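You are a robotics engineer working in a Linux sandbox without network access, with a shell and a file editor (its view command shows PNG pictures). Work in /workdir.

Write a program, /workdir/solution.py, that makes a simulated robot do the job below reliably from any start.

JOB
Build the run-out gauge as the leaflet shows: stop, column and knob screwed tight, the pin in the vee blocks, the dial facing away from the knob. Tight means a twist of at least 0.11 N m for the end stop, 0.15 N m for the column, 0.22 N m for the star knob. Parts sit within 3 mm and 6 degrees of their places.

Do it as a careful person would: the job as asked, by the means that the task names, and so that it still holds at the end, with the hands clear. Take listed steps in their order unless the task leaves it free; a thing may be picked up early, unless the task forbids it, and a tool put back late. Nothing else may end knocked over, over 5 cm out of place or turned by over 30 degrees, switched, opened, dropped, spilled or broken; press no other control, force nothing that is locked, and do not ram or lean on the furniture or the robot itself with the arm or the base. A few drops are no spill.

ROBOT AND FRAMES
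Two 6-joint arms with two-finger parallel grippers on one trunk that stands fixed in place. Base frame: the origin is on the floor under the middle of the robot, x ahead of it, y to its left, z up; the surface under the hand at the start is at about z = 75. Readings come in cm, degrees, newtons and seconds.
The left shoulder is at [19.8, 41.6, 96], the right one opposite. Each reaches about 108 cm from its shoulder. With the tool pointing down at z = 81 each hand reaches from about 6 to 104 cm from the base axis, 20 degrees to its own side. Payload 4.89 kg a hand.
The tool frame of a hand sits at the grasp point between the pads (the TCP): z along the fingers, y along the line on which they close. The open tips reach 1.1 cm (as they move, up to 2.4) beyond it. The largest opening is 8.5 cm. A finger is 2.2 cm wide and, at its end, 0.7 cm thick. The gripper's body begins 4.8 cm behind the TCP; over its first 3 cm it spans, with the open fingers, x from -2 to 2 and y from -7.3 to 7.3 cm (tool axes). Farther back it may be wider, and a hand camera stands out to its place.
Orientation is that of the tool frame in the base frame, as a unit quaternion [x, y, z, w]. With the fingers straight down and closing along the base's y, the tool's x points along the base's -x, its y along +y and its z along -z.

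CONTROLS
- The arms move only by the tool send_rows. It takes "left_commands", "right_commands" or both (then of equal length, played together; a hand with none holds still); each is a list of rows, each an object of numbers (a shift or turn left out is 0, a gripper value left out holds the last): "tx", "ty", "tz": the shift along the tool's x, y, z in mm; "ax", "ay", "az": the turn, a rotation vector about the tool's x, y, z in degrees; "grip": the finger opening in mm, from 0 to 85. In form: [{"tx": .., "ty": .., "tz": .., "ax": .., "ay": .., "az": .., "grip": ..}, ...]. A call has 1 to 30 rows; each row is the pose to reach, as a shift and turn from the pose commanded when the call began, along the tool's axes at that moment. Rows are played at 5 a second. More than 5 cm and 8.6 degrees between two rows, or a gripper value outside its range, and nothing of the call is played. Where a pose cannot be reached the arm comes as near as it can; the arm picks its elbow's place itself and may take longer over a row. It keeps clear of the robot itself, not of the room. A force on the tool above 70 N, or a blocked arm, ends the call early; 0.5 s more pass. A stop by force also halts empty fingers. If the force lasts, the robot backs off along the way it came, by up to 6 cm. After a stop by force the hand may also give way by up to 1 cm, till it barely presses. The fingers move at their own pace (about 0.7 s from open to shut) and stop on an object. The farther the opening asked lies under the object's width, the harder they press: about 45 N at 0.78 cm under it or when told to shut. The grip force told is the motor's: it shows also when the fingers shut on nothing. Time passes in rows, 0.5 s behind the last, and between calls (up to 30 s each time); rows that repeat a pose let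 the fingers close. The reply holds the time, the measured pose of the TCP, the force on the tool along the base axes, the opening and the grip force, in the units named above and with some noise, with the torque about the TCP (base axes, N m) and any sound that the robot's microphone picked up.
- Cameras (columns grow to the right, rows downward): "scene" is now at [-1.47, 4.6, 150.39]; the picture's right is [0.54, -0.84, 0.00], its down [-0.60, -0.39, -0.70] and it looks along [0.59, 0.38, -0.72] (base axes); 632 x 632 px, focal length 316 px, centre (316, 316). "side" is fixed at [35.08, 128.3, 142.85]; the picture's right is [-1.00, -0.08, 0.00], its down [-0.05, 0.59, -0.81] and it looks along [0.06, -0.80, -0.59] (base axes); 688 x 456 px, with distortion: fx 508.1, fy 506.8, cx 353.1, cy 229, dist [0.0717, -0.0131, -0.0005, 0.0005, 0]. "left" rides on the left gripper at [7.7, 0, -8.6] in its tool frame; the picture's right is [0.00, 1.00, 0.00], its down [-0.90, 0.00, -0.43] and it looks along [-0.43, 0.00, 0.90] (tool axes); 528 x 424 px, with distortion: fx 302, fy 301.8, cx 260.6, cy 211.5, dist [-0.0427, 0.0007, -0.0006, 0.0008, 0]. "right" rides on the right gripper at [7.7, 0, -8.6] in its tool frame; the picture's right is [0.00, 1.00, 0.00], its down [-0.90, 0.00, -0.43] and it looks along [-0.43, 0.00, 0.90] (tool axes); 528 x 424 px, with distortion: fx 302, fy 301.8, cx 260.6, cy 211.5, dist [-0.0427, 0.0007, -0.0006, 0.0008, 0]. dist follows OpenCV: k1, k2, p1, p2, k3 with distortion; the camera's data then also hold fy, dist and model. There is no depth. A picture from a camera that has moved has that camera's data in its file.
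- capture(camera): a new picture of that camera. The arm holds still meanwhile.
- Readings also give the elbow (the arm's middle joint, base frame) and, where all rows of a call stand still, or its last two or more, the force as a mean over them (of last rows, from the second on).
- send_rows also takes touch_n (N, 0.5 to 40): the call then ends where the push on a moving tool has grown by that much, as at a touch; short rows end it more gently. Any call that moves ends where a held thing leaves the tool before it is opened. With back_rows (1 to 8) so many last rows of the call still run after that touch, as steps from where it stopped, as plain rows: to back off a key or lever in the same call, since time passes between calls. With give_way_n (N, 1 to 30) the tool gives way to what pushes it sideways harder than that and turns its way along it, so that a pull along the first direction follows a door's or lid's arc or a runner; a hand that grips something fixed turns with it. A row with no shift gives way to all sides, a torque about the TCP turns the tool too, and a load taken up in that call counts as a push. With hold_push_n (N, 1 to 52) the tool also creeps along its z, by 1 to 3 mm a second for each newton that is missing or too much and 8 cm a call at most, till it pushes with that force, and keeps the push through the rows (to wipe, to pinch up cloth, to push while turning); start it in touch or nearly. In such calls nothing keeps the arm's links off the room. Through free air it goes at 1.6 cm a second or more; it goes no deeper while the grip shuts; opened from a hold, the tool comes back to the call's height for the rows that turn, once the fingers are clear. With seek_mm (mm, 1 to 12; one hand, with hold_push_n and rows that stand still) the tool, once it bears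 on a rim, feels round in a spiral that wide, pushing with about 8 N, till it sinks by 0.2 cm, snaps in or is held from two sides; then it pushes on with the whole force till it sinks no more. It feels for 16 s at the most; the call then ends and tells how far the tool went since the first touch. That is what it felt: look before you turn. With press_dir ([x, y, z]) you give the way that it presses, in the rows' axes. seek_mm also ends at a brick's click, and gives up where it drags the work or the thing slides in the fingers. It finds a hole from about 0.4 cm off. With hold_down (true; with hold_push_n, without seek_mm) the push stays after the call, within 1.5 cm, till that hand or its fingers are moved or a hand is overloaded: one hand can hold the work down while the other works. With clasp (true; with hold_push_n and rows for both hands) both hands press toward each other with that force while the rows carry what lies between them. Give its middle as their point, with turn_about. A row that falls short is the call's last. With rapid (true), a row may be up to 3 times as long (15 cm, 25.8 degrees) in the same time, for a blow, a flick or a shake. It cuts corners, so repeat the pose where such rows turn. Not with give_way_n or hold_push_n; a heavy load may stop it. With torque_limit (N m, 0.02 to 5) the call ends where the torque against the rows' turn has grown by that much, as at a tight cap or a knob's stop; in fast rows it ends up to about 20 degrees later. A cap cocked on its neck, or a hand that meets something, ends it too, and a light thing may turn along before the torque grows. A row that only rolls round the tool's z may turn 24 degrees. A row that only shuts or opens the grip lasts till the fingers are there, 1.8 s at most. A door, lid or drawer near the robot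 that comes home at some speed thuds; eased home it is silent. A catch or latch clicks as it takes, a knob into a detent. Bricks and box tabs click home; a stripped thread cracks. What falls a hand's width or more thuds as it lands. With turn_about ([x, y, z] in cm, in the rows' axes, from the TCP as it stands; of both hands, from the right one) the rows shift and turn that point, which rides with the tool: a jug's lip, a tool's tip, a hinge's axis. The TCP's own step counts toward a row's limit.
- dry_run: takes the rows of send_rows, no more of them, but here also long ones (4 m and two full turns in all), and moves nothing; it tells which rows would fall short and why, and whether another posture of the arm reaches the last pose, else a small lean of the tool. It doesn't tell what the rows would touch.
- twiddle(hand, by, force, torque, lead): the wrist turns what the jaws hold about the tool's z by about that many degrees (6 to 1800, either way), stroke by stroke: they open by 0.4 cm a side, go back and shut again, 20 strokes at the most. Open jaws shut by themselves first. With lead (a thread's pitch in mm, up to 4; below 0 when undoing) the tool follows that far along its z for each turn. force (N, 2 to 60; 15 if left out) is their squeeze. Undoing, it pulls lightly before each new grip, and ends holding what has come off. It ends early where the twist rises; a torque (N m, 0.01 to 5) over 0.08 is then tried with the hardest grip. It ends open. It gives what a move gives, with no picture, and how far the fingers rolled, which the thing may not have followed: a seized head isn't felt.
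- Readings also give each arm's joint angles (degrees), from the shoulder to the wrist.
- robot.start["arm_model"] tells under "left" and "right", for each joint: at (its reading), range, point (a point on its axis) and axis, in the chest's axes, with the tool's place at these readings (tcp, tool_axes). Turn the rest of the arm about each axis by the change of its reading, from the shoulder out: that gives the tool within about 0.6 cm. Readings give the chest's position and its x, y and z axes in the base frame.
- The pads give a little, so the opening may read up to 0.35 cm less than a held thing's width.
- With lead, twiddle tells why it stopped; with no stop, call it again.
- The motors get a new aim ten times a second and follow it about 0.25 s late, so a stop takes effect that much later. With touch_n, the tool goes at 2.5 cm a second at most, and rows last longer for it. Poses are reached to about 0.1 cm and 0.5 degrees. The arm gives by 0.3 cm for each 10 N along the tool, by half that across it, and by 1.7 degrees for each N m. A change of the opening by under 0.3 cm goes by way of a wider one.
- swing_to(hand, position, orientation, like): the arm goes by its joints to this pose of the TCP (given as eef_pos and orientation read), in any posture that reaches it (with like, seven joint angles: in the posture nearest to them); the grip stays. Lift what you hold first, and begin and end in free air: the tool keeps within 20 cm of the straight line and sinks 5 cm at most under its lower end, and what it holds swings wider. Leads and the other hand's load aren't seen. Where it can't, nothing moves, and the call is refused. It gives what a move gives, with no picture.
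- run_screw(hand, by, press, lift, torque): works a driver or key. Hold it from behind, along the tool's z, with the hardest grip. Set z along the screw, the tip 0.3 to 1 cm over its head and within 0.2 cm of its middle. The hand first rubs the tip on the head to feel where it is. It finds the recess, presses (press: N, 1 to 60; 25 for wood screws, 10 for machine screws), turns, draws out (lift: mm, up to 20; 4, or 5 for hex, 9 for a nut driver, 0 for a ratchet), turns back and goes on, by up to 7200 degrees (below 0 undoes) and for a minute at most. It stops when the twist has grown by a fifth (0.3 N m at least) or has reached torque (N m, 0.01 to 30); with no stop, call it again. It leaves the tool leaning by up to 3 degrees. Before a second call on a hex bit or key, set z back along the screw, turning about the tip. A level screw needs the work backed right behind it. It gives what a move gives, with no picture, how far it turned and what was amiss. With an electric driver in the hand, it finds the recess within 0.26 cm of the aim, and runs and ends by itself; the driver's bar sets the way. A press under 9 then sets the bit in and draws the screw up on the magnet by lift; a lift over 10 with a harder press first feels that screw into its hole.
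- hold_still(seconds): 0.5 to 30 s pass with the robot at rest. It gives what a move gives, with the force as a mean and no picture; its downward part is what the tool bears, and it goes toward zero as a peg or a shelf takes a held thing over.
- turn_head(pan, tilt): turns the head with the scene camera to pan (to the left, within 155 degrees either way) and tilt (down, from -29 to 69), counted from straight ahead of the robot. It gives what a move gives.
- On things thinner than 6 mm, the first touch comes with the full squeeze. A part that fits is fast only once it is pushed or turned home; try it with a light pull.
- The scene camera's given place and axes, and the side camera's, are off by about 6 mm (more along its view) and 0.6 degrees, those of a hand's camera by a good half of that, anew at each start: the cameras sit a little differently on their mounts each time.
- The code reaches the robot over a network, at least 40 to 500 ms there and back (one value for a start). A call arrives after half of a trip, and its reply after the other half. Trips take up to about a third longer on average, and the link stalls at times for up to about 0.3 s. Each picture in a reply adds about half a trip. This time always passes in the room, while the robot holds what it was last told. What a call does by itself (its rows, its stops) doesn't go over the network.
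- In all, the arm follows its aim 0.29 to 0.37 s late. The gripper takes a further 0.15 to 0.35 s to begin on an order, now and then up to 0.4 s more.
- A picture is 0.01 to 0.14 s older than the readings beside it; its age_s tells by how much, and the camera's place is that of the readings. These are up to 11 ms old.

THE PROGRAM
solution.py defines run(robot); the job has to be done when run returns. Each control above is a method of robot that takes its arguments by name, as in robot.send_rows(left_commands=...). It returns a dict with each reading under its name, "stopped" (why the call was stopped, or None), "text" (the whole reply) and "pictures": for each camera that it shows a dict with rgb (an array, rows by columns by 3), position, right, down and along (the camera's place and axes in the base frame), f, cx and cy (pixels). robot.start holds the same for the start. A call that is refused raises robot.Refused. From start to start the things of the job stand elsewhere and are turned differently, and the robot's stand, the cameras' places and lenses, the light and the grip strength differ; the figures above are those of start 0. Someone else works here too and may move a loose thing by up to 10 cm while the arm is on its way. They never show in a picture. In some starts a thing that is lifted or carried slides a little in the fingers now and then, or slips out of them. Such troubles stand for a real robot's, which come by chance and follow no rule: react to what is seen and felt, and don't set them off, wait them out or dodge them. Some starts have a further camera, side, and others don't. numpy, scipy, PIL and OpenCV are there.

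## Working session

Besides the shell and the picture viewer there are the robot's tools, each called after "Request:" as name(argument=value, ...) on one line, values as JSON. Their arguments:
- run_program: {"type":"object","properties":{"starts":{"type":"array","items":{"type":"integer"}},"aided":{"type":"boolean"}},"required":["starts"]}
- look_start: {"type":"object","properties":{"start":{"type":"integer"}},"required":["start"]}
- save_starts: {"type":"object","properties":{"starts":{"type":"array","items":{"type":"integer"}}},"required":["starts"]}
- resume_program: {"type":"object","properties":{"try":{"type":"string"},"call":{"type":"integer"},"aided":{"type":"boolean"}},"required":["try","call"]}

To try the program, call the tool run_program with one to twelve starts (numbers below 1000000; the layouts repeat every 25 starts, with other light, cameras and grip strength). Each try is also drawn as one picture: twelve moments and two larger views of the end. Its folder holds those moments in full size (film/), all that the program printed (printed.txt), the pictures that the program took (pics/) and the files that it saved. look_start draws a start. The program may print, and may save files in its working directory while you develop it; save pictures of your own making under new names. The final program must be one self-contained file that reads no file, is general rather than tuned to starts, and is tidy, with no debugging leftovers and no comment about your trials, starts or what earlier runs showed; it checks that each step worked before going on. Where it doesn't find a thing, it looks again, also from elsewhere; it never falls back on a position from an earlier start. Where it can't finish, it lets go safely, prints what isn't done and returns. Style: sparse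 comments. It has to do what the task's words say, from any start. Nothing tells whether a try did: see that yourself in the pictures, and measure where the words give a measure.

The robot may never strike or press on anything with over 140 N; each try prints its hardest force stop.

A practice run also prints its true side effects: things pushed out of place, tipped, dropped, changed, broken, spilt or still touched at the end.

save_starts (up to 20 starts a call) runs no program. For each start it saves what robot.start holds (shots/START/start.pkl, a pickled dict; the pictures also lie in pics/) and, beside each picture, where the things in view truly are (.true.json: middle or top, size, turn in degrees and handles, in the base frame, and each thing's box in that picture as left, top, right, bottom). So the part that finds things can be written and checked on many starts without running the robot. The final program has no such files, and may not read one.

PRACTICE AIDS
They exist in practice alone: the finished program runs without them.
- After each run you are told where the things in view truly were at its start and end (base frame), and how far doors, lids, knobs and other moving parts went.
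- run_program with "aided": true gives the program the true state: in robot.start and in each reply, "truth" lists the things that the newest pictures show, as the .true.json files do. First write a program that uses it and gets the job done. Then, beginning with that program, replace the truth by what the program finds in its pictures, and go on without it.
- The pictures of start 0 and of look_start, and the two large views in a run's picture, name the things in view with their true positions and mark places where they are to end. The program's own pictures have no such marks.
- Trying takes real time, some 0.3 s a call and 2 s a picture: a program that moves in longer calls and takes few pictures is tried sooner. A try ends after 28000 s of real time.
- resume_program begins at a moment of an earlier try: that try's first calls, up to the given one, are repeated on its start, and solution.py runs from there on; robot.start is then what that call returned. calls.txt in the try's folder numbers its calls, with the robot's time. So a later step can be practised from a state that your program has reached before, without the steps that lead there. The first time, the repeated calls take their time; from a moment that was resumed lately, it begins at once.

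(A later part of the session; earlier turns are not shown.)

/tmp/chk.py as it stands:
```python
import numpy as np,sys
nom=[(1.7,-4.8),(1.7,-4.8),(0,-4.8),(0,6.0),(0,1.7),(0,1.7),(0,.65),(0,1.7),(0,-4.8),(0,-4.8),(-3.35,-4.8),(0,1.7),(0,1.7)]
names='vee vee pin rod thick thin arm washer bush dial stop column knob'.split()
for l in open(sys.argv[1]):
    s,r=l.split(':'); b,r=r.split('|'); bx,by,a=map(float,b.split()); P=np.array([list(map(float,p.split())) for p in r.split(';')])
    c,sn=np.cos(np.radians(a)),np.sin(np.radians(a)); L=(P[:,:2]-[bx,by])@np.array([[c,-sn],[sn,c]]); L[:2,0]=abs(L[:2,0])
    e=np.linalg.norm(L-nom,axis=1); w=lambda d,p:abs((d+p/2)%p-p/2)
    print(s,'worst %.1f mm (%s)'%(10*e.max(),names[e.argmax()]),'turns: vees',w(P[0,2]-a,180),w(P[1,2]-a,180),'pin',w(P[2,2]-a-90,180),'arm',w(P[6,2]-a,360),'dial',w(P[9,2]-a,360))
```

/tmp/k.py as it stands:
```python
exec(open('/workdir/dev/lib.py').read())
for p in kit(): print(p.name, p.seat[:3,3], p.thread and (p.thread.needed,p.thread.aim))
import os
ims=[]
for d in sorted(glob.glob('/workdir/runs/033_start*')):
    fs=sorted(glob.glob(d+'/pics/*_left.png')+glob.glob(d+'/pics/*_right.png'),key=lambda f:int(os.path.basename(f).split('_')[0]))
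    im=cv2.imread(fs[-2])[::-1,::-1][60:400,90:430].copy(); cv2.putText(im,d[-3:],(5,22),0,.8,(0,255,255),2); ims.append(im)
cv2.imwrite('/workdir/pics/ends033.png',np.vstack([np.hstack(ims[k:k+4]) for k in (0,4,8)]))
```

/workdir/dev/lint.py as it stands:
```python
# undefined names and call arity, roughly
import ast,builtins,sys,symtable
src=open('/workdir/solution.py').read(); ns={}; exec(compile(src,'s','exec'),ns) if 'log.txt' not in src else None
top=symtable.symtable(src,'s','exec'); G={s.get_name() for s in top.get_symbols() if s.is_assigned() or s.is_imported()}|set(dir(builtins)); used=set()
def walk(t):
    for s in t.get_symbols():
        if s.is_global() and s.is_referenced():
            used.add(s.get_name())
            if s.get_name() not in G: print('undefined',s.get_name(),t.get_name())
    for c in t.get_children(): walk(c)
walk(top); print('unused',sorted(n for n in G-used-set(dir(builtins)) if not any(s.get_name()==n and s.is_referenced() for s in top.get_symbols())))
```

View /workdir/pics/ends033.png

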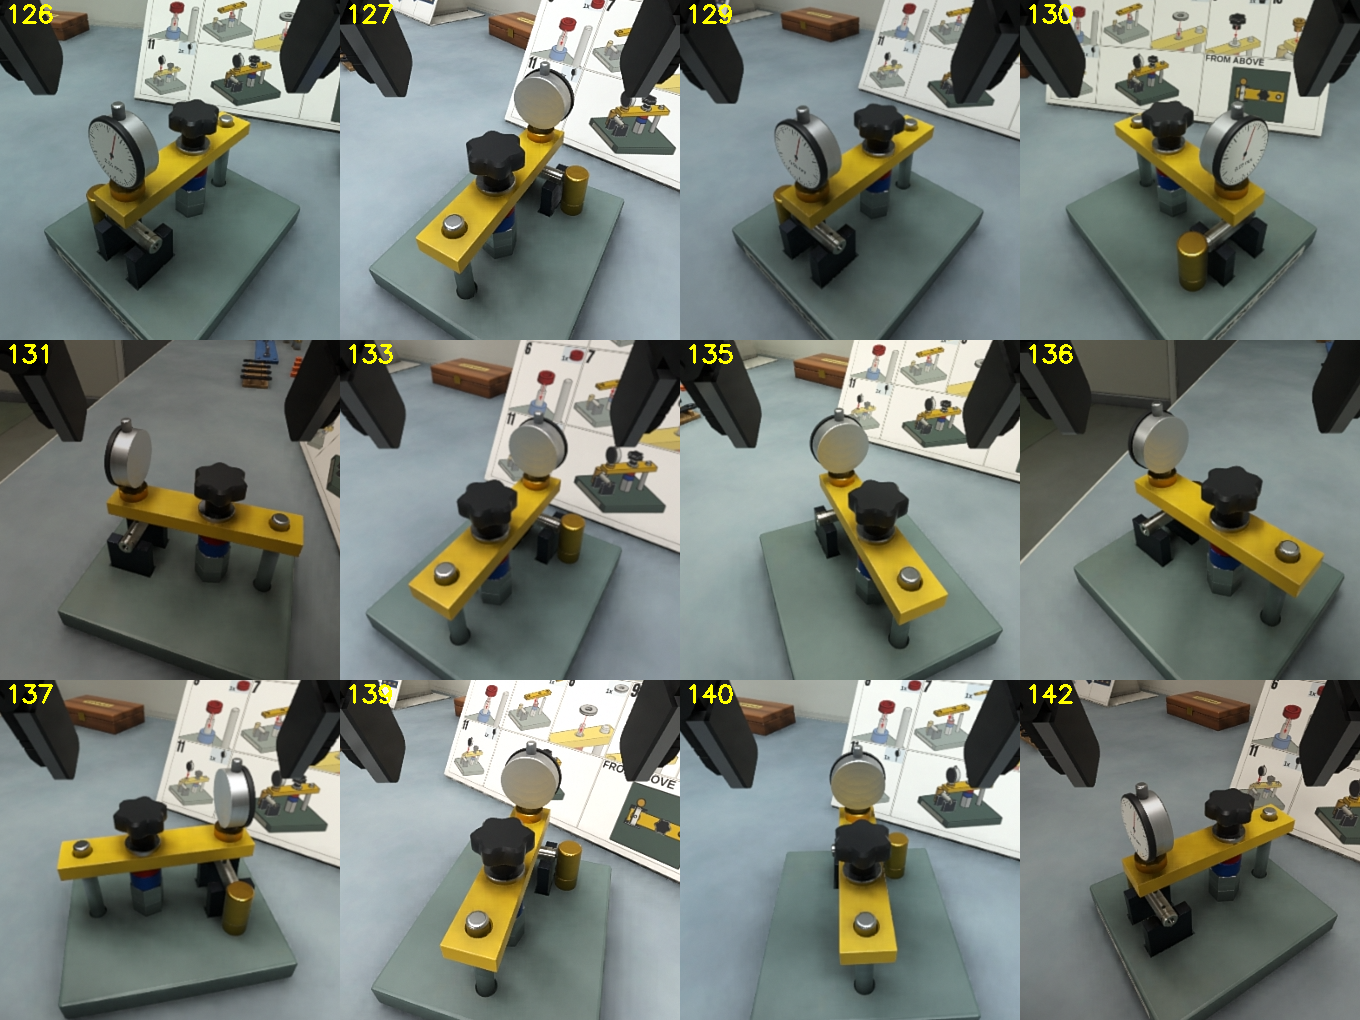

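Request:
run_program(starts=[105,145,149,150,153,157,159,163,166,168,169,171])

```text
start 105: the program ran to its end; ended at 1387 s after 463 calls; force stops 0; side effects: none; picture: runs/034_start105/film.png
truly, at the start (base frame, cm): gauge base middle [58.6, 8.3, 76.8], turned -51.0 degrees; vee block middle [47.8, 24.5, 77.1], turned 2.0 degrees; vee block middle [42.2, 17.4, 77.1], turned -21.0 degrees; setting pin middle [52.4, 27.9, 75.6], turned 22.0 degrees; guide rod middle [58.7, -19.8, 79.6], turned -59.0 degrees; thick spacer middle [55.1, -6.9, 75.7], turned -60.0 degrees; thin spacer middle [36.9, -23.5, 75.5], turned 10.0 degrees; gauge arm middle [64.1, 36.7, 75.6], turned 165.0 degrees; washer middle [61.1, -24.0, 80.4], turned -59.0 degrees; stem bush middle [41.8, 2.7, 76.0], turned 128.0 degrees; dial indicator middle [45.9, -18.7, 75.8], turned -8.0 degrees; end stop middle [36.4, 6.2, 77.1], turned 112.0 degrees; column middle [36.7, 19.8, 79.1], turned 88.0 degrees; star knob middle [45.4, -30.1, 76.3], turned 129.0 degrees; outer plate middle [66.0, 57.4, 77.0], turned 0.0 degrees; outer plate middle [66.0, 62.8, 77.0], turned 0.0 degrees
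truly, at the end (base frame, cm): gauge base middle [58.6, 8.4, 76.8], turned -51.0 degrees; vee block middle [53.8, 6.7, 78.4], turned -51.0 degrees; vee block middle [56.0, 4.0, 78.4], turned -51.0 degrees; setting pin middle [54.9, 5.4, 80.5], turned 39.0 degrees; guide rod middle [63.3, 12.1, 80.5], turned -39.0 degrees; thick spacer middle [60.0, 9.5, 81.3], turned -38.0 degrees; thin spacer middle [59.9, 9.4, 82.5], turned 35.0 degrees; gauge arm middle [59.1, 8.8, 83.6], turned -51.0 degrees; washer middle [60.0, 9.4, 84.4], turned 54.0 degrees; stem bush middle [54.9, 5.3, 84.0], turned 136.0 degrees; dial indicator middle [54.9, 5.4, 85.7], turned -51.0 degrees; end stop middle [52.7, 8.1, 79.6], turned 128.0 degrees; column middle [60.0, 9.4, 81.7], turned 70.0 degrees; star knob middle [59.9, 9.4, 85.9], turned 113.0 degrees
The end stop is in place.
The column is in place.
The guide rod is in place.
The vee block is in place.
The vee block is in place.
The setting pin is in place.
The thick spacer is in place.
The thin spacer is in place.
The gauge arm is in place.
The washer is in place.
The star knob is in place.
The stem bush is in place.
With the dial indicator: it did not stay where it was put.
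The dial indicator is in place.
The gauge is built.

start 145: the program ran to its end; ended at 1446 s after 545 calls; force stops 0; side effects: none; picture: runs/034_start145/film.png
truly, at the start (base frame, cm): gauge base middle [68.2, 0.0, 76.8], turned -143.0 degrees; vee block middle [80.0, 12.5, 77.1], turned -5.0 degrees; vee block middle [82.6, 19.8, 77.1], turned -81.0 degrees; setting pin middle [93.1, 10.7, 75.6], turned -49.0 degrees; guide rod middle [59.1, -30.1, 79.6], turned -132.0 degrees; thick spacer middle [39.4, -34.1, 75.7], turned 45.0 degrees; thin spacer middle [55.8, -20.3, 75.5], turned 124.0 degrees; gauge arm middle [94.5, 2.7, 75.6], turned -56.0 degrees; washer middle [55.9, -33.7, 80.4], turned -132.0 degrees; stem bush middle [47.8, -24.4, 76.0], turned 5.0 degrees; dial indicator middle [45.8, -14.5, 75.8], turned 40.0 degrees; end stop middle [98.4, 16.5, 77.1], turned 35.0 degrees; column middle [73.9, -15.9, 79.1], turned -18.0 degrees; star knob middle [81.6, -10.6, 76.3], turned -51.0 degrees; parts holder middle [55.4, -34.2, 77.6], turned -132.0 degrees; leaflet middle [94.3, -29.9, 88.3], turned -120.0 degrees
truly, at the end (base frame, cm): gauge base middle [68.2, 0.0, 76.8], turned -143.0 degrees; vee block middle [66.8, 4.9, 78.4], turned 37.0 degrees; vee block middle [64.0, 2.9, 78.4], turned -143.0 degrees; setting pin middle [65.4, 3.9, 80.5], turned 127.0 degrees; guide rod middle [71.8, -4.9, 80.5], turned -110.0 degrees; thin spacer middle [69.2, -1.4, 82.5], turned 121.0 degrees; gauge arm middle [68.6, -0.5, 83.6], turned -144.0 degrees; washer middle [69.3, -1.5, 84.4], turned -87.0 degrees; stem bush middle [65.5, 3.8, 84.0], turned 20.0 degrees; dial indicator middle [65.5, 3.8, 85.7], turned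 -143.0 degrees; end stop middle [68.2, 5.9, 79.6], turned -40.0 degrees; column middle [69.3, -1.4, 81.7], turned 6.0 degrees; star knob middle [69.3, -1.4, 85.9], turned -98.0 degrees
With the end stop: it did not stay where it was put.
With the end stop: stopped in row 7 (left hand): the held thing left the tool; the commanded pose is now the measured one.
The end stop is in place.
The column is in place.
The guide rod is in place.
The vee block is in place.
The vee block is in place.
The setting pin is in place.
The thick spacer is in place.
The thin spacer is in place.
With the gauge arm: the fingers shut on nothing.
The gauge arm is in place.
The washer is in place.
The star knob is in place.
The stem bush is in place.
The dial indicator is in place.
The gauge is built.

start 149: the program ran to its end; ended at 1345 s after 511 calls; force stops 0; side effects: none; picture: runs/034_start149/film.png
truly, at the start (base frame, cm): gauge base middle [75.3, -22.1, 76.8], turned 51.0 degrees; vee block middle [82.4, 18.1, 77.1], turned -70.0 degrees; vee block middle [98.9, 10.0, 77.1], turned -44.0 degrees; setting pin middle [80.3, 4.4, 75.6], turned -29.0 degrees; guide rod middle [56.1, -21.9, 79.6], turned -125.0 degrees; thick spacer middle [70.6, -34.3, 75.7], turned -6.0 degrees; thin spacer middle [49.8, -41.2, 75.5], turned -84.0 degrees; gauge arm middle [89.3, -4.9, 75.6], turned -84.0 degrees; washer middle [53.4, -25.8, 80.4], turned -125.0 degrees; stem bush middle [58.0, -40.3, 76.0], turned 173.0 degrees; dial indicator middle [51.7, -14.1, 75.8], turned 148.0 degrees; end stop middle [56.4, -4.7, 77.1], turned -130.0 degrees; column middle [96.9, 20.1, 79.1], turned 117.0 degrees; star knob middle [63.4, 4.4, 76.3], turned 99.0 degrees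; parts holder middle [53.0, -26.4, 77.6], turned -125.0 degrees
truly, at the end (base frame, cm): gauge base middle [75.3, -22.1, 76.8], turned 51.0 degrees; vee block middle [78.0, -26.5, 78.4], turned -128.0 degrees; vee block middle [80.1, -23.8, 78.4], turned -128.0 degrees; setting pin middle [79.0, -25.2, 80.5], turned 142.0 degrees; guide rod middle [70.6, -18.4, 80.6], turned -127.0 degrees; thick spacer middle [74.0, -21.1, 81.3], turned 2.0 degrees; thin spacer middle [74.0, -21.0, 82.5], turned -65.0 degrees; gauge arm middle [74.9, -21.7, 83.6], turned 53.0 degrees; washer middle [74.0, -21.0, 84.4], turned 114.0 degrees; stem bush middle [79.2, -25.0, 84.0], turned -165.0 degrees; dial indicator middle [79.2, -25.1, 85.7], turned 52.0 degrees; end stop middle [76.9, -27.8, 79.6], turned -138.0 degrees; column middle [74.0, -21.1, 81.7], turned 68.0 degrees; star knob middle [74.0, -21.1, 85.9], turned 34.0 degrees
The end stop is in place.
The column is in place.
The guide rod is in place.
The vee block is in place.
The vee block is in place.
The setting pin is in place.
The thick spacer is in place.
The thin spacer is in place.
The gauge arm is in place.
The washer is in place.
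The star knob is in place.
The stem bush is in place.
The dial indicator is in place.
The gauge is built.

start 150: the program ran to its end; ended at 1219 s after 486 calls; force stops 0; side effects: none; picture: runs/034_start150/film.png
truly, at the start (base frame, cm): gauge base middle [46.0, 48.6, 76.8], turned 65.0 degrees; vee block middle [35.5, 67.7, 77.1], turned 8.0 degrees; vee block middle [25.9, 65.8, 77.1], turned 16.0 degrees; setting pin middle [40.2, 76.3, 75.6], turned 8.0 degrees; guide rod middle [51.8, 28.9, 79.6], turned -79.0 degrees; thick spacer middle [29.5, 52.4, 75.7], turned 40.0 degrees; thin spacer middle [61.1, 11.8, 75.5], turned -73.0 degrees; gauge arm middle [53.5, 76.4, 75.6], turned 150.0 degrees; washer middle [52.7, 24.2, 80.4], turned -79.0 degrees; stem bush middle [68.5, 9.0, 76.0], turned 22.0 degrees; dial indicator middle [47.9, 8.0, 75.8], turned -77.0 degrees; end stop middle [31.0, 68.9, 77.1], turned 72.0 degrees; column middle [30.8, 31.6, 79.1], turned 16.0 degrees; star knob middle [42.8, 30.2, 76.3], turned -166.0 degrees; parts holder middle [52.8, 23.5, 77.6], turned -79.0 degrees; leaflet middle [70.6, 42.2, 88.3], turned -92.0 degrees
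truly, at the end (base frame, cm): gauge base middle [46.0, 48.6, 76.8], turned 65.0 degrees; vee block middle [51.0, 48.1, 78.4], turned -115.0 degrees; vee block middle [49.5, 45.0, 78.4], turned -115.0 degrees; setting pin middle [50.3, 46.5, 80.5], turned -25.0 degrees; guide rod middle [40.5, 51.2, 80.6], turned -58.0 degrees; thick spacer middle [44.4, 49.3, 81.3], turned 13.0 degrees; thin spacer middle [44.4, 49.3, 82.5], turned -34.0 degrees; gauge arm middle [45.5, 48.9, 83.6], turned 66.0 degrees; washer middle [44.4, 49.4, 84.4], turned -37.0 degrees; stem bush middle [50.4, 46.7, 84.0], turned 37.0 degrees; dial indicator middle [50.4, 46.7, 85.7], turned 65.0 degrees; end stop middle [48.8, 43.4, 79.6], turned 61.0 degrees; column middle [44.4, 49.3, 81.7], turned 50.0 degrees; star knob middle [44.4, 49.3, 85.9], turned 163.0 degrees
The end stop is in place.
The column is in place.
The guide rod is in place.
The vee block is in place.
The vee block is in place.
The setting pin is in place.
The thick spacer is in place.
The thin spacer is in place.
The gauge arm is in place.
The washer is in place.
The star knob is in place.
With the stem bush: stopped in row 14 (left hand): the held thing left the tool; the commanded pose is now the measured one.
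The stem bush is in place.
The dial indicator is in place.
The gauge is built.

start 153: the program ran to its end; ended at 1938 s after 743 calls; force stops 0; side effects: none; picture: runs/034_start153/film.png
truly, at the start (base frame, cm): gauge base middle [77.5, -2.0, 76.8], turned 127.0 degrees; vee block middle [73.1, 14.2, 77.1], turned -71.0 degrees; vee block middle [80.4, 16.9, 77.1], turned -27.0 degrees; setting pin middle [86.4, 16.4, 75.6], turned -68.0 degrees; guide rod middle [69.1, -26.7, 79.6], turned -126.0 degrees; thick spacer middle [60.9, -5.5, 75.7], turned 125.0 degrees; thin spacer middle [53.7, -22.0, 75.5], turned -38.0 degrees; gauge arm middle [98.9, 10.5, 75.6], turned -45.0 degrees; washer middle [66.3, -30.6, 80.4], turned -126.0 degrees; stem bush middle [40.8, -18.8, 76.0], turned 99.0 degrees; dial indicator middle [66.8, -13.3, 75.8], turned 74.0 degrees; end stop middle [102.6, 6.5, 77.1], turned -151.0 degrees; column middle [61.0, 3.9, 79.1], turned 104.0 degrees; star knob middle [54.3, -10.0, 76.3], turned 110.0 degrees; parts holder middle [65.8, -31.2, 77.6], turned -126.0 degrees; leaflet middle [98.5, -23.5, 88.3], turned -132.0 degrees
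truly, at the end (base frame, cm): gauge base middle [77.5, -2.0, 76.8], turned 127.0 degrees; vee block middle [82.3, -0.5, 78.4], turned -53.0 degrees; vee block middle [80.3, 2.2, 78.4], turned -53.0 degrees; setting pin middle [81.3, 0.8, 80.5], turned 37.0 degrees; guide rod middle [72.7, -5.6, 80.5], turned -98.0 degrees; thick spacer middle [76.1, -3.0, 81.3], turned 145.0 degrees; thin spacer middle [76.1, -3.0, 82.5], turned -26.0 degrees; gauge arm middle [77.0, -2.3, 83.6], turned 127.0 degrees; washer middle [76.1, -3.1, 84.4], turned -98.0 degrees; stem bush middle [81.3, 0.9, 84.0], turned 105.0 degrees; dial indicator middle [81.3, 0.9, 85.7], turned 127.0 degrees; end stop middle [83.4, -1.9, 79.6], turned -153.0 degrees; column middle [76.1, -3.0, 81.7], turned 127.0 degrees; star knob middle [76.1, -3.0, 85.9], turned 65.0 degrees
With the end stop: the fingers shut on nothing.
With the end stop: the fingers shut on nothing.
The end stop is in place.
The column is in place.
The guide rod is in place.
The vee block is in place.
The vee block is in place.
The setting pin is in place.
The thick spacer is in place.
The thin spacer is in place.
The gauge arm is in place.
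The washer is in place.
The star knob is in place.
The stem bush is in place.
The dial indicator is in place.
The gauge is built.

start 157: the program ran to its end; ended at 1404 s after 558 calls; force stops 0; side effects: none; picture: runs/034_start157/film.png
truly, at the start (base frame, cm): gauge base middle [42.8, 44.7, 76.8], turned -155.0 degrees; vee block middle [29.8, 66.9, 77.1], turned -4.0 degrees; vee block middle [35.1, 79.2, 77.1], turned -25.0 degrees; setting pin middle [37.9, 70.8, 75.6], turned 21.0 degrees; guide rod middle [47.8, 27.5, 79.6], turned -84.0 degrees; thick spacer middle [33.7, 27.3, 75.7], turned -63.0 degrees; thin spacer middle [23.3, 15.4, 75.5], turned -92.0 degrees; gauge arm middle [53.4, 66.7, 75.6], turned 145.0 degrees; washer middle [48.3, 22.7, 80.4], turned -84.0 degrees; stem bush middle [69.1, 30.5, 76.0], turned 100.0 degrees; dial indicator middle [37.0, 16.5, 75.8], turned 42.0 degrees; end stop middle [43.3, 63.3, 77.1], turned -11.0 degrees; column middle [49.8, 79.5, 79.1], turned 119.0 degrees; star knob middle [25.7, 59.6, 76.3], turned 30.0 degrees; parts holder middle [48.4, 22.0, 77.6], turned -84.0 degrees; outer plate middle [51.0, 107.4, 77.0], turned 0.0 degrees
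truly, at the end (base frame, cm): gauge base middle [42.8, 44.7, 76.8], turned -155.0 degrees; vee block middle [42.3, 49.8, 78.4], turned 26.0 degrees; vee block middle [39.2, 48.3, 78.4], turned 26.0 degrees; setting pin middle [40.7, 49.1, 80.5], turned 116.0 degrees; guide rod middle [45.3, 39.3, 80.5], turned -5.0 degrees; thick spacer middle [43.5, 43.2, 81.3], turned -41.0 degrees; thin spacer middle [43.5, 43.2, 82.5], turned 24.0 degrees; gauge arm middle [43.1, 44.2, 83.6], turned -155.0 degrees; washer middle [43.5, 43.2, 84.4], turned -62.0 degrees; stem bush middle [40.8, 49.1, 84.0], turned 176.0 degrees; dial indicator middle [40.8, 49.0, 85.7], turned -155.0 degrees; end stop middle [43.9, 50.6, 79.6], turned -17.0 degrees; column middle [43.5, 43.2, 81.7], turned 99.0 degrees; star knob middle [43.5, 43.2, 85.9], turned -53.0 degrees
The end stop is in place.
The column is in place.
With the guide rod: it did not stay where it was put.
With the guide rod: it did not stay where it was put.
The guide rod is in place.
The vee block is in place.
The vee block is in place.
The setting pin is in place.
The thick spacer is in place.
With the thin spacer: stopped in row 18 (left hand): the held thing left the tool; the commanded pose is now the measured one.
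The thin spacer is in place.
The gauge arm is in place.
The washer is in place.
The star knob is in place.
The stem bush is in place.
With the dial indicator: the arm fell short.
The dial indicator is in place.
The gauge is built.

start 159: the program ran to its end; ended at 1208 s after 418 calls; force stops 0; side effects: none; picture: runs/034_start159/film.png
truly, at the start (base frame, cm): gauge base middle [71.3, 0.6, 76.8], turned 46.0 degrees; vee block middle [71.2, 26.6, 77.1], turned -58.0 degrees; vee block middle [76.5, 38.7, 77.1], turned -21.0 degrees; setting pin middle [93.7, 27.3, 75.6], turned -19.0 degrees; guide rod middle [65.8, -15.7, 79.6], turned -168.0 degrees; thick spacer middle [54.6, 3.5, 75.7], turned 143.0 degrees; thin spacer middle [53.9, -2.3, 75.5], turned -149.0 degrees; gauge arm middle [98.8, 14.2, 75.6], turned 22.0 degrees; washer middle [61.2, -16.7, 80.4], turned -168.0 degrees; stem bush middle [54.9, 10.8, 76.0], turned 122.0 degrees; dial indicator middle [39.1, -2.8, 75.8], turned -4.0 degrees; end stop middle [99.0, 32.2, 77.1], turned 134.0 degrees; column middle [87.6, 18.6, 79.1], turned 95.0 degrees; star knob middle [44.6, -9.2, 76.3], turned 59.0 degrees; parts holder middle [60.5, -16.9, 77.6], turned -168.0 degrees; leaflet middle [90.9, -18.9, 88.3], turned -141.0 degrees
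truly, at the end (base frame, cm): gauge base middle [71.3, 0.6, 76.8], turned 46.0 degrees; vee block middle [76.0, -1.5, 78.4], turned -134.0 degrees; vee block middle [73.5, -4.0, 78.4], turned 45.0 degrees; setting pin middle [74.7, -2.8, 80.5], turned -45.0 degrees; guide rod middle [67.0, 4.8, 80.6], turned -168.0 degrees; thick spacer middle [70.1, 1.8, 81.3], turned 145.0 degrees; thin spacer middle [70.1, 1.8, 82.5], turned -157.0 degrees; gauge arm middle [70.8, 1.1, 83.6], turned 47.0 degrees; washer middle [70.1, 1.8, 84.4], turned -136.0 degrees; stem bush middle [74.8, -2.6, 84.0], turned 111.0 degrees; dial indicator middle [74.8, -2.7, 85.7], turned 46.0 degrees; end stop middle [72.3, -5.2, 79.6], turned -131.0 degrees; column middle [70.1, 1.8, 81.7], turned 77.0 degrees; star knob middle [70.1, 1.8, 85.9], turned 33.0 degrees
The end stop is in place.
The column is in place.
The guide rod is in place.
The vee block is in place.
The vee block is in place.
The setting pin is in place.
The thick spacer is in place.
The thin spacer is in place.
The gauge arm is in place.
The washer is in place.
The star knob is in place.
The stem bush is in place.
The dial indicator is in place.
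The gauge is built.

start 163: the program ran to its end; ended at 1208 s after 480 calls; force stops 0; side effects: none; picture: runs/034_start163/film.png
truly, at the start (base frame, cm): gauge base middle [69.1, -4.0, 76.8], turned -36.0 degrees; vee block middle [81.6, 7.8, 77.1], turned -17.0 degrees; vee block middle [80.6, 18.7, 77.1], turned -58.0 degrees; setting pin middle [75.8, 14.8, 75.6], turned -70.0 degrees; guide rod middle [58.4, -34.9, 79.6], turned -151.0 degrees; thick spacer middle [44.9, -32.7, 75.7], turned 16.0 degrees; thin spacer middle [49.6, -10.0, 75.5], turned 107.0 degrees; gauge arm middle [97.5, 23.1, 75.6], turned 117.0 degrees; washer middle [54.2, -37.2, 80.4], turned -151.0 degrees; stem bush middle [60.0, -21.5, 76.0], turned 149.0 degrees; dial indicator middle [77.2, -18.6, 75.8], turned -163.0 degrees; end stop middle [40.0, -15.6, 77.1], turned -159.0 degrees; column middle [94.1, 3.8, 79.1], turned 9.0 degrees; star knob middle [49.1, -17.3, 76.3], turned -41.0 degrees; parts holder middle [53.6, -37.6, 77.6], turned -151.0 degrees; leaflet middle [88.9, -33.0, 88.3], turned -132.0 degrees
truly, at the end (base frame, cm): gauge base middle [69.1, -4.0, 76.8], turned -36.0 degrees; vee block middle [64.9, -6.8, 78.4], turned -36.0 degrees; vee block middle [67.7, -8.8, 78.4], turned -36.0 degrees; setting pin middle [66.3, -7.8, 80.5], turned 54.0 degrees; guide rod middle [72.6, 0.9, 80.6], turned -128.0 degrees; thin spacer middle [70.1, -2.6, 82.5], turned 106.0 degrees; gauge arm middle [69.4, -3.5, 83.6], turned -35.0 degrees; washer middle [70.1, -2.5, 84.4], turned -96.0 degrees; stem bush middle [66.3, -7.9, 84.0], turned 160.0 degrees; dial indicator middle [66.3, -7.8, 85.7], turned -36.0 degrees; end stop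 middle [63.5, -5.8, 79.6], turned -143.0 degrees; column middle [70.1, -2.6, 81.7], turned -5.0 degrees; star knob middle [70.1, -2.6, 85.9], turned -83.0 degrees
The end stop is in place.
The column is in place.
The guide rod is in place.
The vee block is in place.
With the vee block: stopped in row 11 (right hand): the held thing left the tool; the commanded pose is now the measured one.
The vee block is in place.
The setting pin is in place.
The thick spacer is in place.
The thin spacer is in place.
The gauge arm is in place.
The washer is in place.
The star knob is in place.
The stem bush is in place.
The dial indicator is in place.
The gauge is built.

start 166: the program ran to its end; ended at 1094 s after 419 calls; force stops 0; side effects: none; picture: runs/034_start166/film.png
truly, at the start (base frame, cm): gauge base middle [43.5, 33.3, 76.8], turned -125.0 degrees; vee block middle [41.2, 57.7, 77.1], turned -28.0 degrees; vee block middle [44.1, 66.9, 77.1], turned -33.0 degrees; setting pin middle [54.6, 66.4, 75.6], turned -23.0 degrees; guide rod middle [54.9, 12.9, 79.6], turned -99.0 degrees; thick spacer middle [38.2, 14.9, 75.7], turned 165.0 degrees; thin spacer middle [46.5, 0.5, 75.5], turned -156.0 degrees; gauge arm middle [33.9, 62.8, 75.6], turned -161.0 degrees; washer middle [54.2, 8.1, 80.4], turned -99.0 degrees; stem bush middle [32.0, 0.9, 76.0], turned -168.0 degrees; dial indicator middle [63.4, 31.5, 75.8], turned 126.0 degrees; end stop middle [49.7, 50.3, 77.1], turned -168.0 degrees; column middle [60.4, 54.7, 79.1], turned 80.0 degrees; star knob middle [69.3, 9.6, 76.3], turned -82.0 degrees; parts holder middle [54.1, 7.4, 77.6], turned -99.0 degrees; leaflet middle [81.7, 37.4, 88.3], turned -86.0 degrees
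truly, at the end (base frame, cm): gauge base middle [43.5, 33.3, 76.8], turned -125.0 degrees; vee block middle [40.6, 37.5, 78.4], turned 55.0 degrees; vee block middle [38.6, 34.7, 78.4], turned -125.0 degrees; setting pin middle [39.6, 36.1, 80.5], turned 145.0 degrees; guide rod middle [48.4, 29.9, 80.5], turned -86.0 degrees; thick spacer middle [44.9, 32.4, 81.3], turned -169.0 degrees; thin spacer middle [44.9, 32.4, 82.5], turned -131.0 degrees; gauge arm middle [44.0, 33.0, 83.6], turned -125.0 degrees; washer middle [44.9, 32.3, 84.4], turned -80.0 degrees; stem bush middle [39.6, 36.0, 84.0], turned -110.0 degrees; dial indicator middle [39.6, 36.0, 85.7], turned -125.0 degrees; end stop middle [41.5, 38.9, 79.6], turned -169.0 degrees; column middle [44.9, 32.4, 81.7], turned 85.0 degrees; star knob middle [44.9, 32.4, 85.9], turned -113.0 degrees
The end stop is in place.
The column is in place.
The guide rod is in place.
The vee block is in place.
The vee block is in place.
The setting pin is in place.
The thick spacer is in place.
The thin spacer is in place.
The gauge arm is in place.
The washer is in place.
The star knob is in place.
The stem bush is in place.
With the dial indicator: stopped in row 4 (left hand): the held thing left the tool; the commanded pose is now the measured one.
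The dial indicator is in place.
The gauge is built.

start 168: the program ran to its end; ended at 1248 s after 498 calls; force stops 0; side effects: none; picture: runs/034_start168/film.png
truly, at the start (base frame, cm): gauge base middle [70.7, -17.0, 76.8], turned -135.0 degrees; vee block middle [83.5, 2.1, 77.1], turned -68.0 degrees; vee block middle [88.8, 17.6, 77.1], turned -17.0 degrees; setting pin middle [89.5, -7.0, 75.6], turned -57.0 degrees; guide rod middle [61.0, -32.0, 79.6], turned -136.0 degrees; thick spacer middle [51.1, -19.3, 75.7], turned -32.0 degrees; thin spacer middle [47.7, -15.8, 75.5], turned -168.0 degrees; gauge arm middle [82.6, -22.8, 75.6], turned 128.0 degrees; washer middle [57.5, -35.3, 80.4], turned -136.0 degrees; stem bush middle [57.6, -9.1, 76.0], turned -138.0 degrees; dial indicator middle [65.5, -51.1, 75.8], turned -89.0 degrees; end stop middle [89.8, -13.0, 77.1], turned -51.0 degrees; column middle [96.8, 7.1, 79.1], turned -99.0 degrees; star knob middle [43.3, -32.8, 76.3], turned 64.0 degrees; parts holder middle [57.0, -35.8, 77.6], turned -136.0 degrees; leaflet middle [92.3, -38.0, 88.3], turned -132.0 degrees
truly, at the end (base frame, cm): gauge base middle [70.7, -17.0, 76.8], turned -135.0 degrees; vee block middle [66.1, -14.8, 78.4], turned -135.0 degrees; vee block middle [68.5, -12.4, 78.4], turned 45.0 degrees; setting pin middle [67.3, -13.6, 80.5], turned 135.0 degrees; guide rod middle [74.9, -21.3, 80.5], turned -124.0 degrees; thick spacer middle [71.9, -18.2, 81.3], turned -35.0 degrees; thin spacer middle [71.9, -18.2, 82.5], turned -172.0 degrees; gauge arm middle [71.1, -17.4, 83.6], turned -135.0 degrees; washer middle [71.9, -18.3, 84.4], turned 122.0 degrees; stem bush middle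 [67.3, -13.6, 84.0], turned -157.0 degrees; dial indicator middle [67.4, -13.5, 85.7], turned -135.0 degrees; end stop middle [69.8, -11.1, 79.6], turned -46.0 degrees; column middle [71.9, -18.2, 81.7], turned -150.0 degrees; star knob middle [71.9, -18.2, 85.9], turned 32.0 degrees
The end stop is in place.
The column is in place.
The guide rod is in place.
The vee block is in place.
The vee block is in place.
The setting pin is in place.
The thick spacer is in place.
The thin spacer is in place.
The gauge arm is in place.
The washer is in place.
The star knob is in place.
The stem bush is in place.
The dial indicator is in place.
The gauge is built.

start 169: the program ran to its end; ended at 1187 s after 443 calls; force stops 0; side effects: none; picture: runs/034_start169/film.png
truly, at the start (base frame, cm): gauge base middle [72.2, -10.0, 76.8], turned -145.0 degrees; vee block middle [74.5, 18.9, 77.1], turned -7.0 degrees; vee block middle [90.0, 24.9, 77.1], turned -35.0 degrees; setting pin middle [75.1, 11.5, 75.6], turned -70.0 degrees; guide rod middle [54.6, -25.4, 79.6], turned -116.0 degrees; thick spacer middle [35.9, -9.5, 75.7], turned -166.0 degrees; thin spacer middle [60.4, -43.2, 75.5], turned 17.0 degrees; gauge arm middle [83.0, 3.9, 75.6], turned 93.0 degrees; washer middle [52.5, -29.7, 80.4], turned -116.0 degrees; stem bush middle [59.2, -20.2, 76.0], turned -124.0 degrees; dial indicator middle [36.6, -22.0, 75.8], turned -11.0 degrees; end stop middle [66.6, 2.5, 77.1], turned 110.0 degrees; column middle [67.7, 21.2, 79.1], turned -179.0 degrees; star knob middle [52.8, -0.6, 76.3], turned -3.0 degrees; parts holder middle [52.2, -30.3, 77.6], turned -116.0 degrees; leaflet middle [84.5, -31.5, 88.3], turned -139.0 degrees
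truly, at the end (base frame, cm): gauge base middle [72.1, -10.0, 76.8], turned -145.0 degrees; vee block middle [70.8, -5.1, 78.4], turned -145.0 degrees; vee block middle [68.0, -7.1, 78.4], turned -145.0 degrees; setting pin middle [69.4, -6.1, 80.5], turned 126.0 degrees; guide rod middle [75.6, -14.9, 80.6], turned -111.0 degrees; thick spacer middle [73.1, -11.4, 81.3], turned -146.0 degrees; thin spacer middle [73.1, -11.4, 82.5], turned 98.0 degrees; gauge arm middle [72.5, -10.5, 83.6], turned -143.0 degrees; washer middle [73.2, -11.4, 84.4], turned -103.0 degrees; stem bush middle [69.2, -6.2, 84.0], turned -135.0 degrees; dial indicator middle [69.2, -6.1, 85.7], turned -145.0 degrees; end stop middle [72.2, -4.1, 79.6], turned 113.0 degrees; column middle [73.1, -11.4, 81.7], turned 157.0 degrees; star knob middle [73.1, -11.4, 85.9], turned -71.0 degrees
The end stop is in place.
The column is in place.
The guide rod is in place.
The vee block is in place.
The vee block is in place.
The setting pin is in place.
The thick spacer is in place.
The thin spacer is in place.
The gauge arm is in place.
The washer is in place.
The star knob is in place.
The stem bush is in place.
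The dial indicator is in place.
The gauge is built.

start 171: the program ran to its end; ended at 1305 s after 510 calls; force stops 0; side effects: none; picture: runs/034_start171/film.png
truly, at the start (base frame, cm): gauge base middle [81.7, -5.9, 76.8], turned -143.0 degrees; vee block middle [86.7, 9.3, 77.1], turned -15.0 degrees; vee block middle [83.8, 29.1, 77.1], turned -37.0 degrees; setting pin middle [94.3, 24.4, 75.6], turned -72.0 degrees; guide rod middle [63.8, -10.9, 79.6], turned -114.0 degrees; thick spacer middle [82.0, 15.9, 75.7], turned 76.0 degrees; thin spacer middle [47.6, -9.2, 75.5], turned -59.0 degrees; gauge arm middle [98.5, 6.3, 75.6], turned -8.0 degrees; washer middle [61.9, -15.3, 80.4], turned -114.0 degrees; stem bush middle [66.7, -27.2, 76.0], turned 20.0 degrees; dial indicator middle [42.7, -20.3, 75.8], turned 33.0 degrees; end stop middle [67.5, 4.3, 77.1], turned 167.0 degrees; column middle [59.9, -2.1, 79.1], turned -39.0 degrees; star knob middle [64.0, 9.5, 76.3], turned 149.0 degrees; parts holder middle [61.6, -15.9, 77.6], turned -114.0 degrees
truly, at the end (base frame, cm): gauge base middle [81.7, -5.9, 76.8], turned -143.0 degrees; vee block middle [80.2, -1.1, 78.4], turned 37.0 degrees; vee block middle [77.5, -3.1, 78.4], turned -143.0 degrees; setting pin middle [78.9, -2.1, 80.5], turned -53.0 degrees; guide rod middle [85.2, -10.8, 80.5], turned -110.0 degrees; thick spacer middle [82.7, -7.3, 81.3], turned 120.0 degrees; thin spacer middle [82.7, -7.3, 82.5], turned -65.0 degrees; gauge arm middle [82.1, -6.4, 83.6], turned -143.0 degrees; washer middle [82.7, -7.3, 84.4], turned -103.0 degrees; stem bush middle [78.8, -2.1, 84.0], turned 36.0 degrees; dial indicator middle [78.8, -2.1, 85.7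], turned -143.0 degrees; end stop middle [81.6, 0.0, 79.6], turned 169.0 degrees; column middle [82.7, -7.3, 81.7], turned 52.0 degrees; star knob middle [82.7, -7.3, 85.9], turned 97.0 degrees
The end stop is in place.
The column is in place.
The guide rod is in place.
The vee block is in place.
The vee block is in place.
The setting pin is in place.
The thick spacer is in place.
The thin spacer is in place.
The gauge arm is in place.
The washer is in place.
The star knob is in place.
The stem bush is in place.
The dial indicator is in place.
The gauge is built.
```

```bash
cd /workdir; cmp solution.py runs/034_start171/solution.py && cmp solution.py runs/033_start130/solution.py && echo "same file as tested"
cat > /tmp/end34.txt <<'EOF'
105: 58.6 8.4 -51 | 53.8 6.7 -51; 56.0 4.0 -51; 54.9 5.4 39; 63.3 12.1 0; 60.0 9.5 0; 59.9 9.4 0; 59.1 8.8 -51; 60.0 9.4 0; 54.9 5.3 0; 54.9 5.4 -51; 52.7 8.1 0; 60.0 9.4 0; 59.9 9.4 0
145: 68.2 0.0 -143 | 66.8 4.9 37; 64.0 2.9 -143; 65.4 3.9 127; 71.8 -4.9 0; nan nan 0; 69.2 -1.4 0; 68.6 -0.5 -144; 69.3 -1.5 0; 65.5 3.8 0; 65.5 3.8 -143; 68.2 5.9 0; 69.3 -1.4 0; 69.3 -1.4 0
149: 75.3 -22.1 51 | 78.0 -26.5 -128; 80.1 -23.8 -128; 79.0 -25.2 142; 70.6 -18.4 0; 74.0 -21.1 0; 74.0 -21.0 0; 74.9 -21.7 53; 74.0 -21.0 0; 79.2 -25.0 0; 79.2 -25.1 52; 76.9 -27.8 0; 74.0 -21.1 0; 74.0 -21.1 0
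150: 46.0 48.6 65 | 51.0 48.1 -115; 49.5 45.0 -115; 50.3 46.5 -25; 40.5 51.2 0; 44.4 49.3 0; 44.4 49.3 0; 45.5 48.9 66; 44.4 49.4 0; 50.4 46.7 0; 50.4 46.7 65; 48.8 43.4 0; 44.4 49.3 0; 44.4 49.3 0
153: 77.5 -2.0 127 | 82.3 -0.5 -53; 80.3 2.2 -53; 81.3 0.8 37; 72.7 -5.6 0; 76.1 -3.0 0; 76.1 -3.0 0; 77.0 -2.3 127; 76.1 -3.1 0; 81.3 0.9 0; 81.3 0.9 127; 83.4 -1.9 0; 76.1 -3.0 0; 76.1 -3.0 0
157: 42.8 44.7 -155 | 42.3 49.8 26; 39.2 48.3 26; 40.7 49.1 116; 45.3 39.3 0; 43.5 43.2 0; 43.5 43.2 0; 43.1 44.2 -155; 43.5 43.2 0; 40.8 49.1 0; 40.8 49.0 -155; 43.9 50.6 0; 43.5 43.2 0; 43.5 43.2 0
159: 71.3 0.6 46 | 76.0 -1.5 -134; 73.5 -4.0 45; 74.7 -2.8 -45; 67.0 4.8 0; 70.1 1.8 0; 70.1 1.8 0; 70.8 1.1 47; 70.1 1.8 0; 74.8 -2.6 0; 74.8 -2.7 46; 72.3 -5.2 0; 70.1 1.8 0; 70.1 1.8 0
163: 69.1 -4.0 -36 | 64.9 -6.8 -36; 67.7 -8.8 -36; 66.3 -7.8 54; 72.6 0.9 0; nan nan 0; 70.1 -2.6 0; 69.4 -3.5 -35; 70.1 -2.5 0; 66.3 -7.9 0; 66.3 -7.8 -36; 63.5 -5.8 0; 70.1 -2.6 0; 70.1 -2.6 0
166: 43.5 33.3 -125 | 40.6 37.5 55; 38.6 34.7 -125; 39.6 36.1 145; 48.4 29.9 0; 44.9 32.4 0; 44.9 32.4 0; 44.0 33.0 -125; 44.9 32.3 0; 39.6 36.0 0; 39.6 36.0 -125; 41.5 38.9 0; 44.9 32.4 0; 44.9 32.4 0
168: 70.7 -17.0 -135 | 66.1 -14.8 -135; 68.5 -12.4 45; 67.3 -13.6 135; 74.9 -21.3 0; 71.9 -18.2 0; 71.9 -18.2 0; 71.1 -17.4 -135; 71.9 -18.3 0; 67.3 -13.6 0; 67.4 -13.5 -135; 69.8 -11.1 0; 71.9 -18.2 0; 71.9 -18.2 0
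169: 72.1 -10.0 -145 | 70.8 -5.1 -145; 68.0 -7.1 -145; 69.4 -6.1 126; 75.6 -14.9 0; 73.1 -11.4 0; 73.1 -11.4 0; 72.5 -10.5 -143; 73.2 -11.4 0; 69.2 -6.2 0; 69.2 -6.1 -145; 72.2 -4.1 0; 73.1 -11.4 0; 73.1 -11.4 0
171: 81.7 -5.9 -143 | 80.2 -1.1 37; 77.5 -3.1 -143; 78.9 -2.1 -53; 85.2 -10.8 0; 82.7 -7.3 0; 82.7 -7.3 0; 82.1 -6.4 -143; 82.7 -7.3 0; 78.8 -2.1 0; 78.8 -2.1 -143; 81.6 0.0 0; 82.7 -7.3 0; 82.7 -7.3 0
EOF
sed -i 's/(-3.35,-4.8)/(-3.45,-4.8)/; s/(0,.65)/(0,.6)/; s/e.max()/np.nanmax(e)/; s/e.argmax()/np.nanargmax(e)/' /tmp/chk.py
python3 /tmp/chk.py /tmp/end.txt; echo; python3 /tmp/chk.py /tmp/end34.txt
sed -i 's/033/034/g' /tmp/k.py; python3 /tmp/k.py > /dev/null
echo; grep -H "^With\|another go\|Stopped\|Not done" runs/03[34]_start*/printed.txt | cut -c6-130
echo; python3 dev/lint.py; grep -n "^import\|^from" solution.py; grep -n "open(\|imwrite\|imread\|truth\|pickle\|np.load\|np.save" solution.py; grep -n "#" solution.py
```

```text
same file as tested
130 worst 1.3 mm (bush) turns: vees 1.0 0.0 pin 0.0 arm 0.0 dial 0.0
137 worst 1.2 mm (rod) turns: vees 0.0 0.0 pin 0.0 arm 0.0 dial 1.0
126 worst 0.8 mm (arm) turns: vees 0.0 0.0 pin 0.0 arm 0.0 dial 0.0
127 worst 0.9 mm (thick) turns: vees 1.0 1.0 pin 1.0 arm 1.0 dial 0.0
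129 worst 1.2 mm (washer) turns: vees 1.0 1.0 pin 1.0 arm 0.0 dial 0.0
131 worst 1.4 mm (stop) turns: vees 1.0 1.0 pin 1.0 arm 1.0 dial 0.0
133 worst 1.5 mm (pin) turns: vees 0.0 0.0 pin 0.0 arm 0.0 dial 1.0
135 worst 1.5 mm (washer) turns: vees 0.0 0.0 pin 0.0 arm 0.0 dial 0.0
136 worst 0.9 mm (pin) turns: vees 0.0 0.0 pin 0.0 arm 0.0 dial 0.0
139 worst 1.7 mm (stop) turns: vees 1.0 1.0 pin 1.0 arm 0.0 dial 0.0
140 worst 0.9 mm (thick) turns: vees 0.0 0.0 pin 0.0 arm 1.0 dial 0.0
142 worst 2.3 mm (bush) turns: vees 1.0 1.0 pin 1.0 arm 2.0 dial 1.0

105 worst 1.1 mm (washer) turns: vees 0.0 0.0 pin 0.0 arm 0.0 dial 0.0
145 worst 1.9 mm (bush) turns: vees 0.0 0.0 pin 0.0 arm 1.0 dial 0.0
149 worst 2.1 mm (bush) turns: vees 1.0 1.0 pin 1.0 arm 2.0 dial 1.0
150 worst 1.4 mm (bush) turns: vees 0.0 0.0 pin 0.0 arm 1.0 dial 0.0
153 worst 0.9 mm (pin) turns: vees 0.0 0.0 pin 0.0 arm 0.0 dial 0.0
157 worst 0.9 mm (stop) turns: vees 1.0 1.0 pin 1.0 arm 0.0 dial 0.0
159 worst 1.4 mm (bush) turns: vees 0.0 1.0 pin 1.0 arm 1.0 dial 0.0
163 worst 1.2 mm (washer) turns: vees 0.0 0.0 pin 0.0 arm 1.0 dial 0.0
166 worst 0.8 mm (vee) turns: vees 0.0 0.0 pin 0.0 arm 0.0 dial 0.0
168 worst 1.4 mm (dial) turns: vees 0.0 0.0 pin 0.0 arm 0.0 dial 0.0
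169 worst 2.0 mm (bush) turns: vees 0.0 0.0 pin 1.0 arm 2.0 dial 0.0
171 worst 1.5 mm (rod) turns: vees 0.0 0.0 pin 0.0 arm 0.0 dial 0.0

033_start129/printed.txt:With the guide rod: stopped in row 8 (left hand): the held thing left the tool; the commanded pose i
033_start131/printed.txt:With the stem bush: the fingers shut on nothing.
033_start135/printed.txt:With the gauge arm: the fingers met something.
033_start137/printed.txt:With the thin spacer: the fingers shut on nothing.
033_start140/printed.txt:With the gauge arm: the fingers shut on nothing.
034_start105/printed.txt:With the dial indicator: it did not stay where it was put.
034_start145/printed.txt:With the end stop: it did not stay where it was put.
034_start145/printed.txt:With the end stop: stopped in row 7 (left hand): the held thing left the tool; the commanded pose is
034_start145/printed.txt:With the gauge arm: the fingers shut on nothing.
034_start150/printed.txt:With the stem bush: stopped in row 14 (left hand): the held thing left the tool; the commanded pose 
034_start153/printed.txt:With the end stop: the fingers shut on nothing.
034_start153/printed.txt:With the end stop: the fingers shut on nothing.
034_start157/printed.txt:With the guide rod: it did not stay where it was put.
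034_start157/printed.txt:With the guide rod: it did not stay where it was put.
034_start157/printed.txt:With the thin spacer: stopped in row 18 (left hand): the held thing left the tool; the commanded pos
034_start157/printed.txt:With the dial indicator: the arm fell short.
034_start163/printed.txt:With the vee block: stopped in row 11 (right hand): the held thing left the tool; the commanded pose
034_start166/printed.txt:With the dial indicator: stopped in row 4 (left hand): the held thing left the tool; the commanded p

unused ['run', 'trunk']
2:from collections import namedtuple
3:from contextlib import suppress
4:from functools import lru_cache
5:from itertools import chain, product
7:import cv2
8:import numpy as np
9:from numpy.linalg import inv, norm
10:from scipy.spatial import ConvexHull, Delaunay, cKDTree
11:from scipy.spatial.transform import Rotation
29:# ---------------------------------------------------------------- geometry
193:# ---------------------------------------------------------------- the robot's body
389:# ---------------------------------------------------------------- seeing
784:# ---------------------------------------------------------------- the things on the table
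952:# ---------------------------------------------------------------- one arm
1046:# ---------------------------------------------------------------- moving about the table and looking at it
1181:# ---------------------------------------------------------------- finding things
1569:# ---------------------------------------------------------------- choosing grasps
1584:                # A leaning finger goes in corner first.
1651:            # A lying part is stood up most easily with its top pointing a little past the shoulder.
1682:        # A part that lies upside down is let go on its side from a little higher up, or the fingers would not fit.
1751:# ---------------------------------------------------------------- building
1758:            # The arm closes the way to all that lies under it.
1995:            # Feeling round inside the arm would swivel it, so a plain push comes first there.
```

View /workdir/pics/ends034.png

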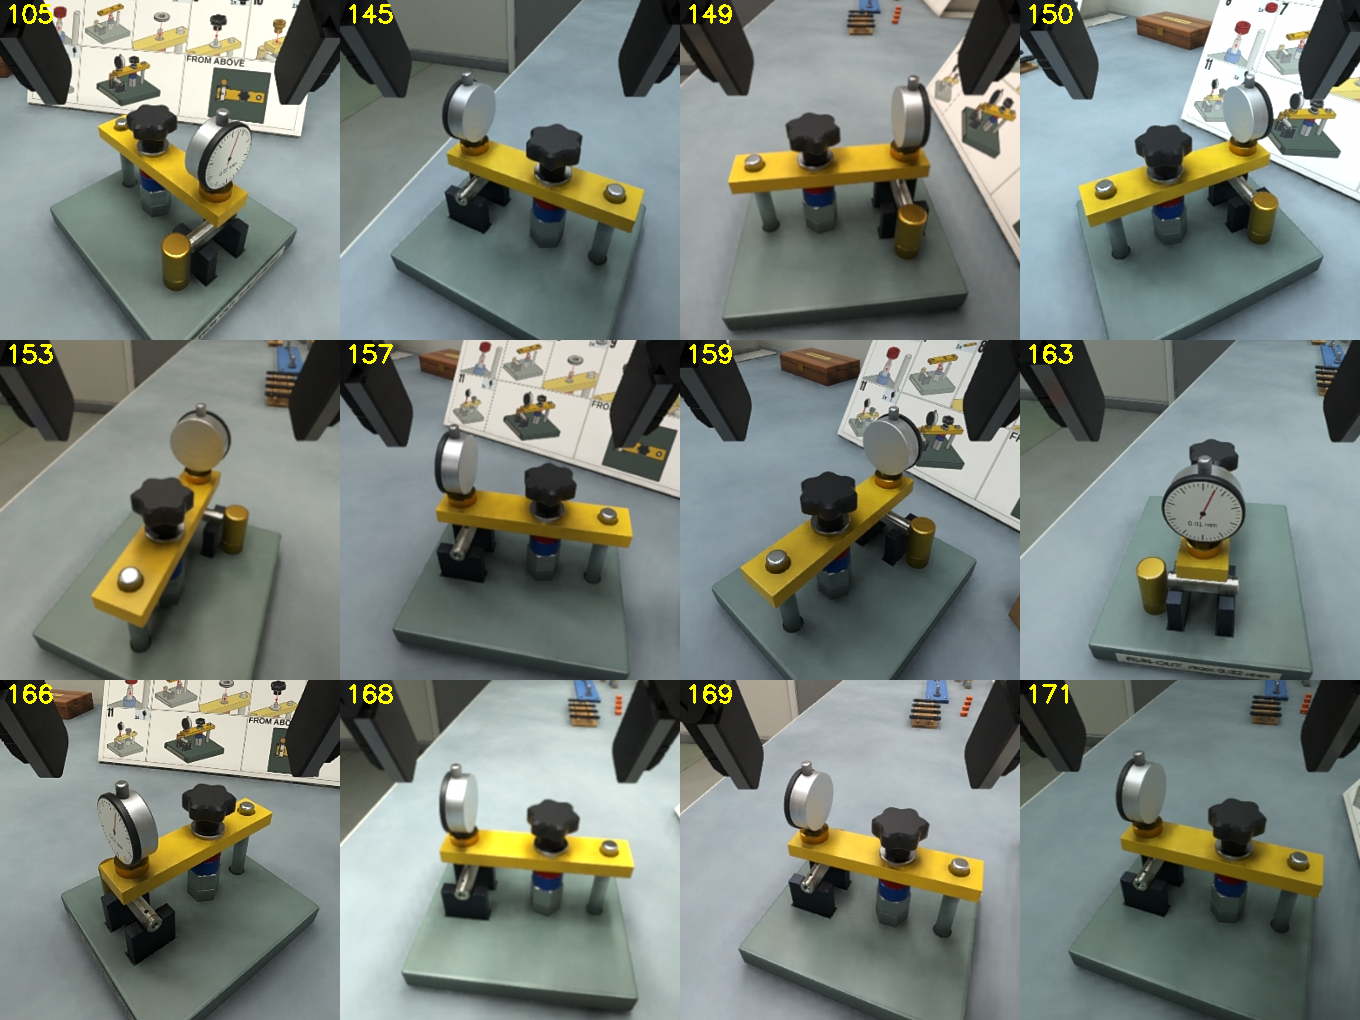

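```bash
cd /workdir; python3 - <<'EOF'
import glob,os,cv2,numpy as np
d='runs/034_start163'
fs=sorted(glob.glob(d+'/pics/*_left.png')+glob.glob(d+'/pics/*_right.png'),key=lambda f:int(os.path.basename(f).split('_')[0]))
cv2.imwrite('pics/end163.png',np.hstack([cv2.imread(f)[::-1,::-1][60:400,90:430] for f in fs[-4:]]))
EOF
```

```text
(no output)
```

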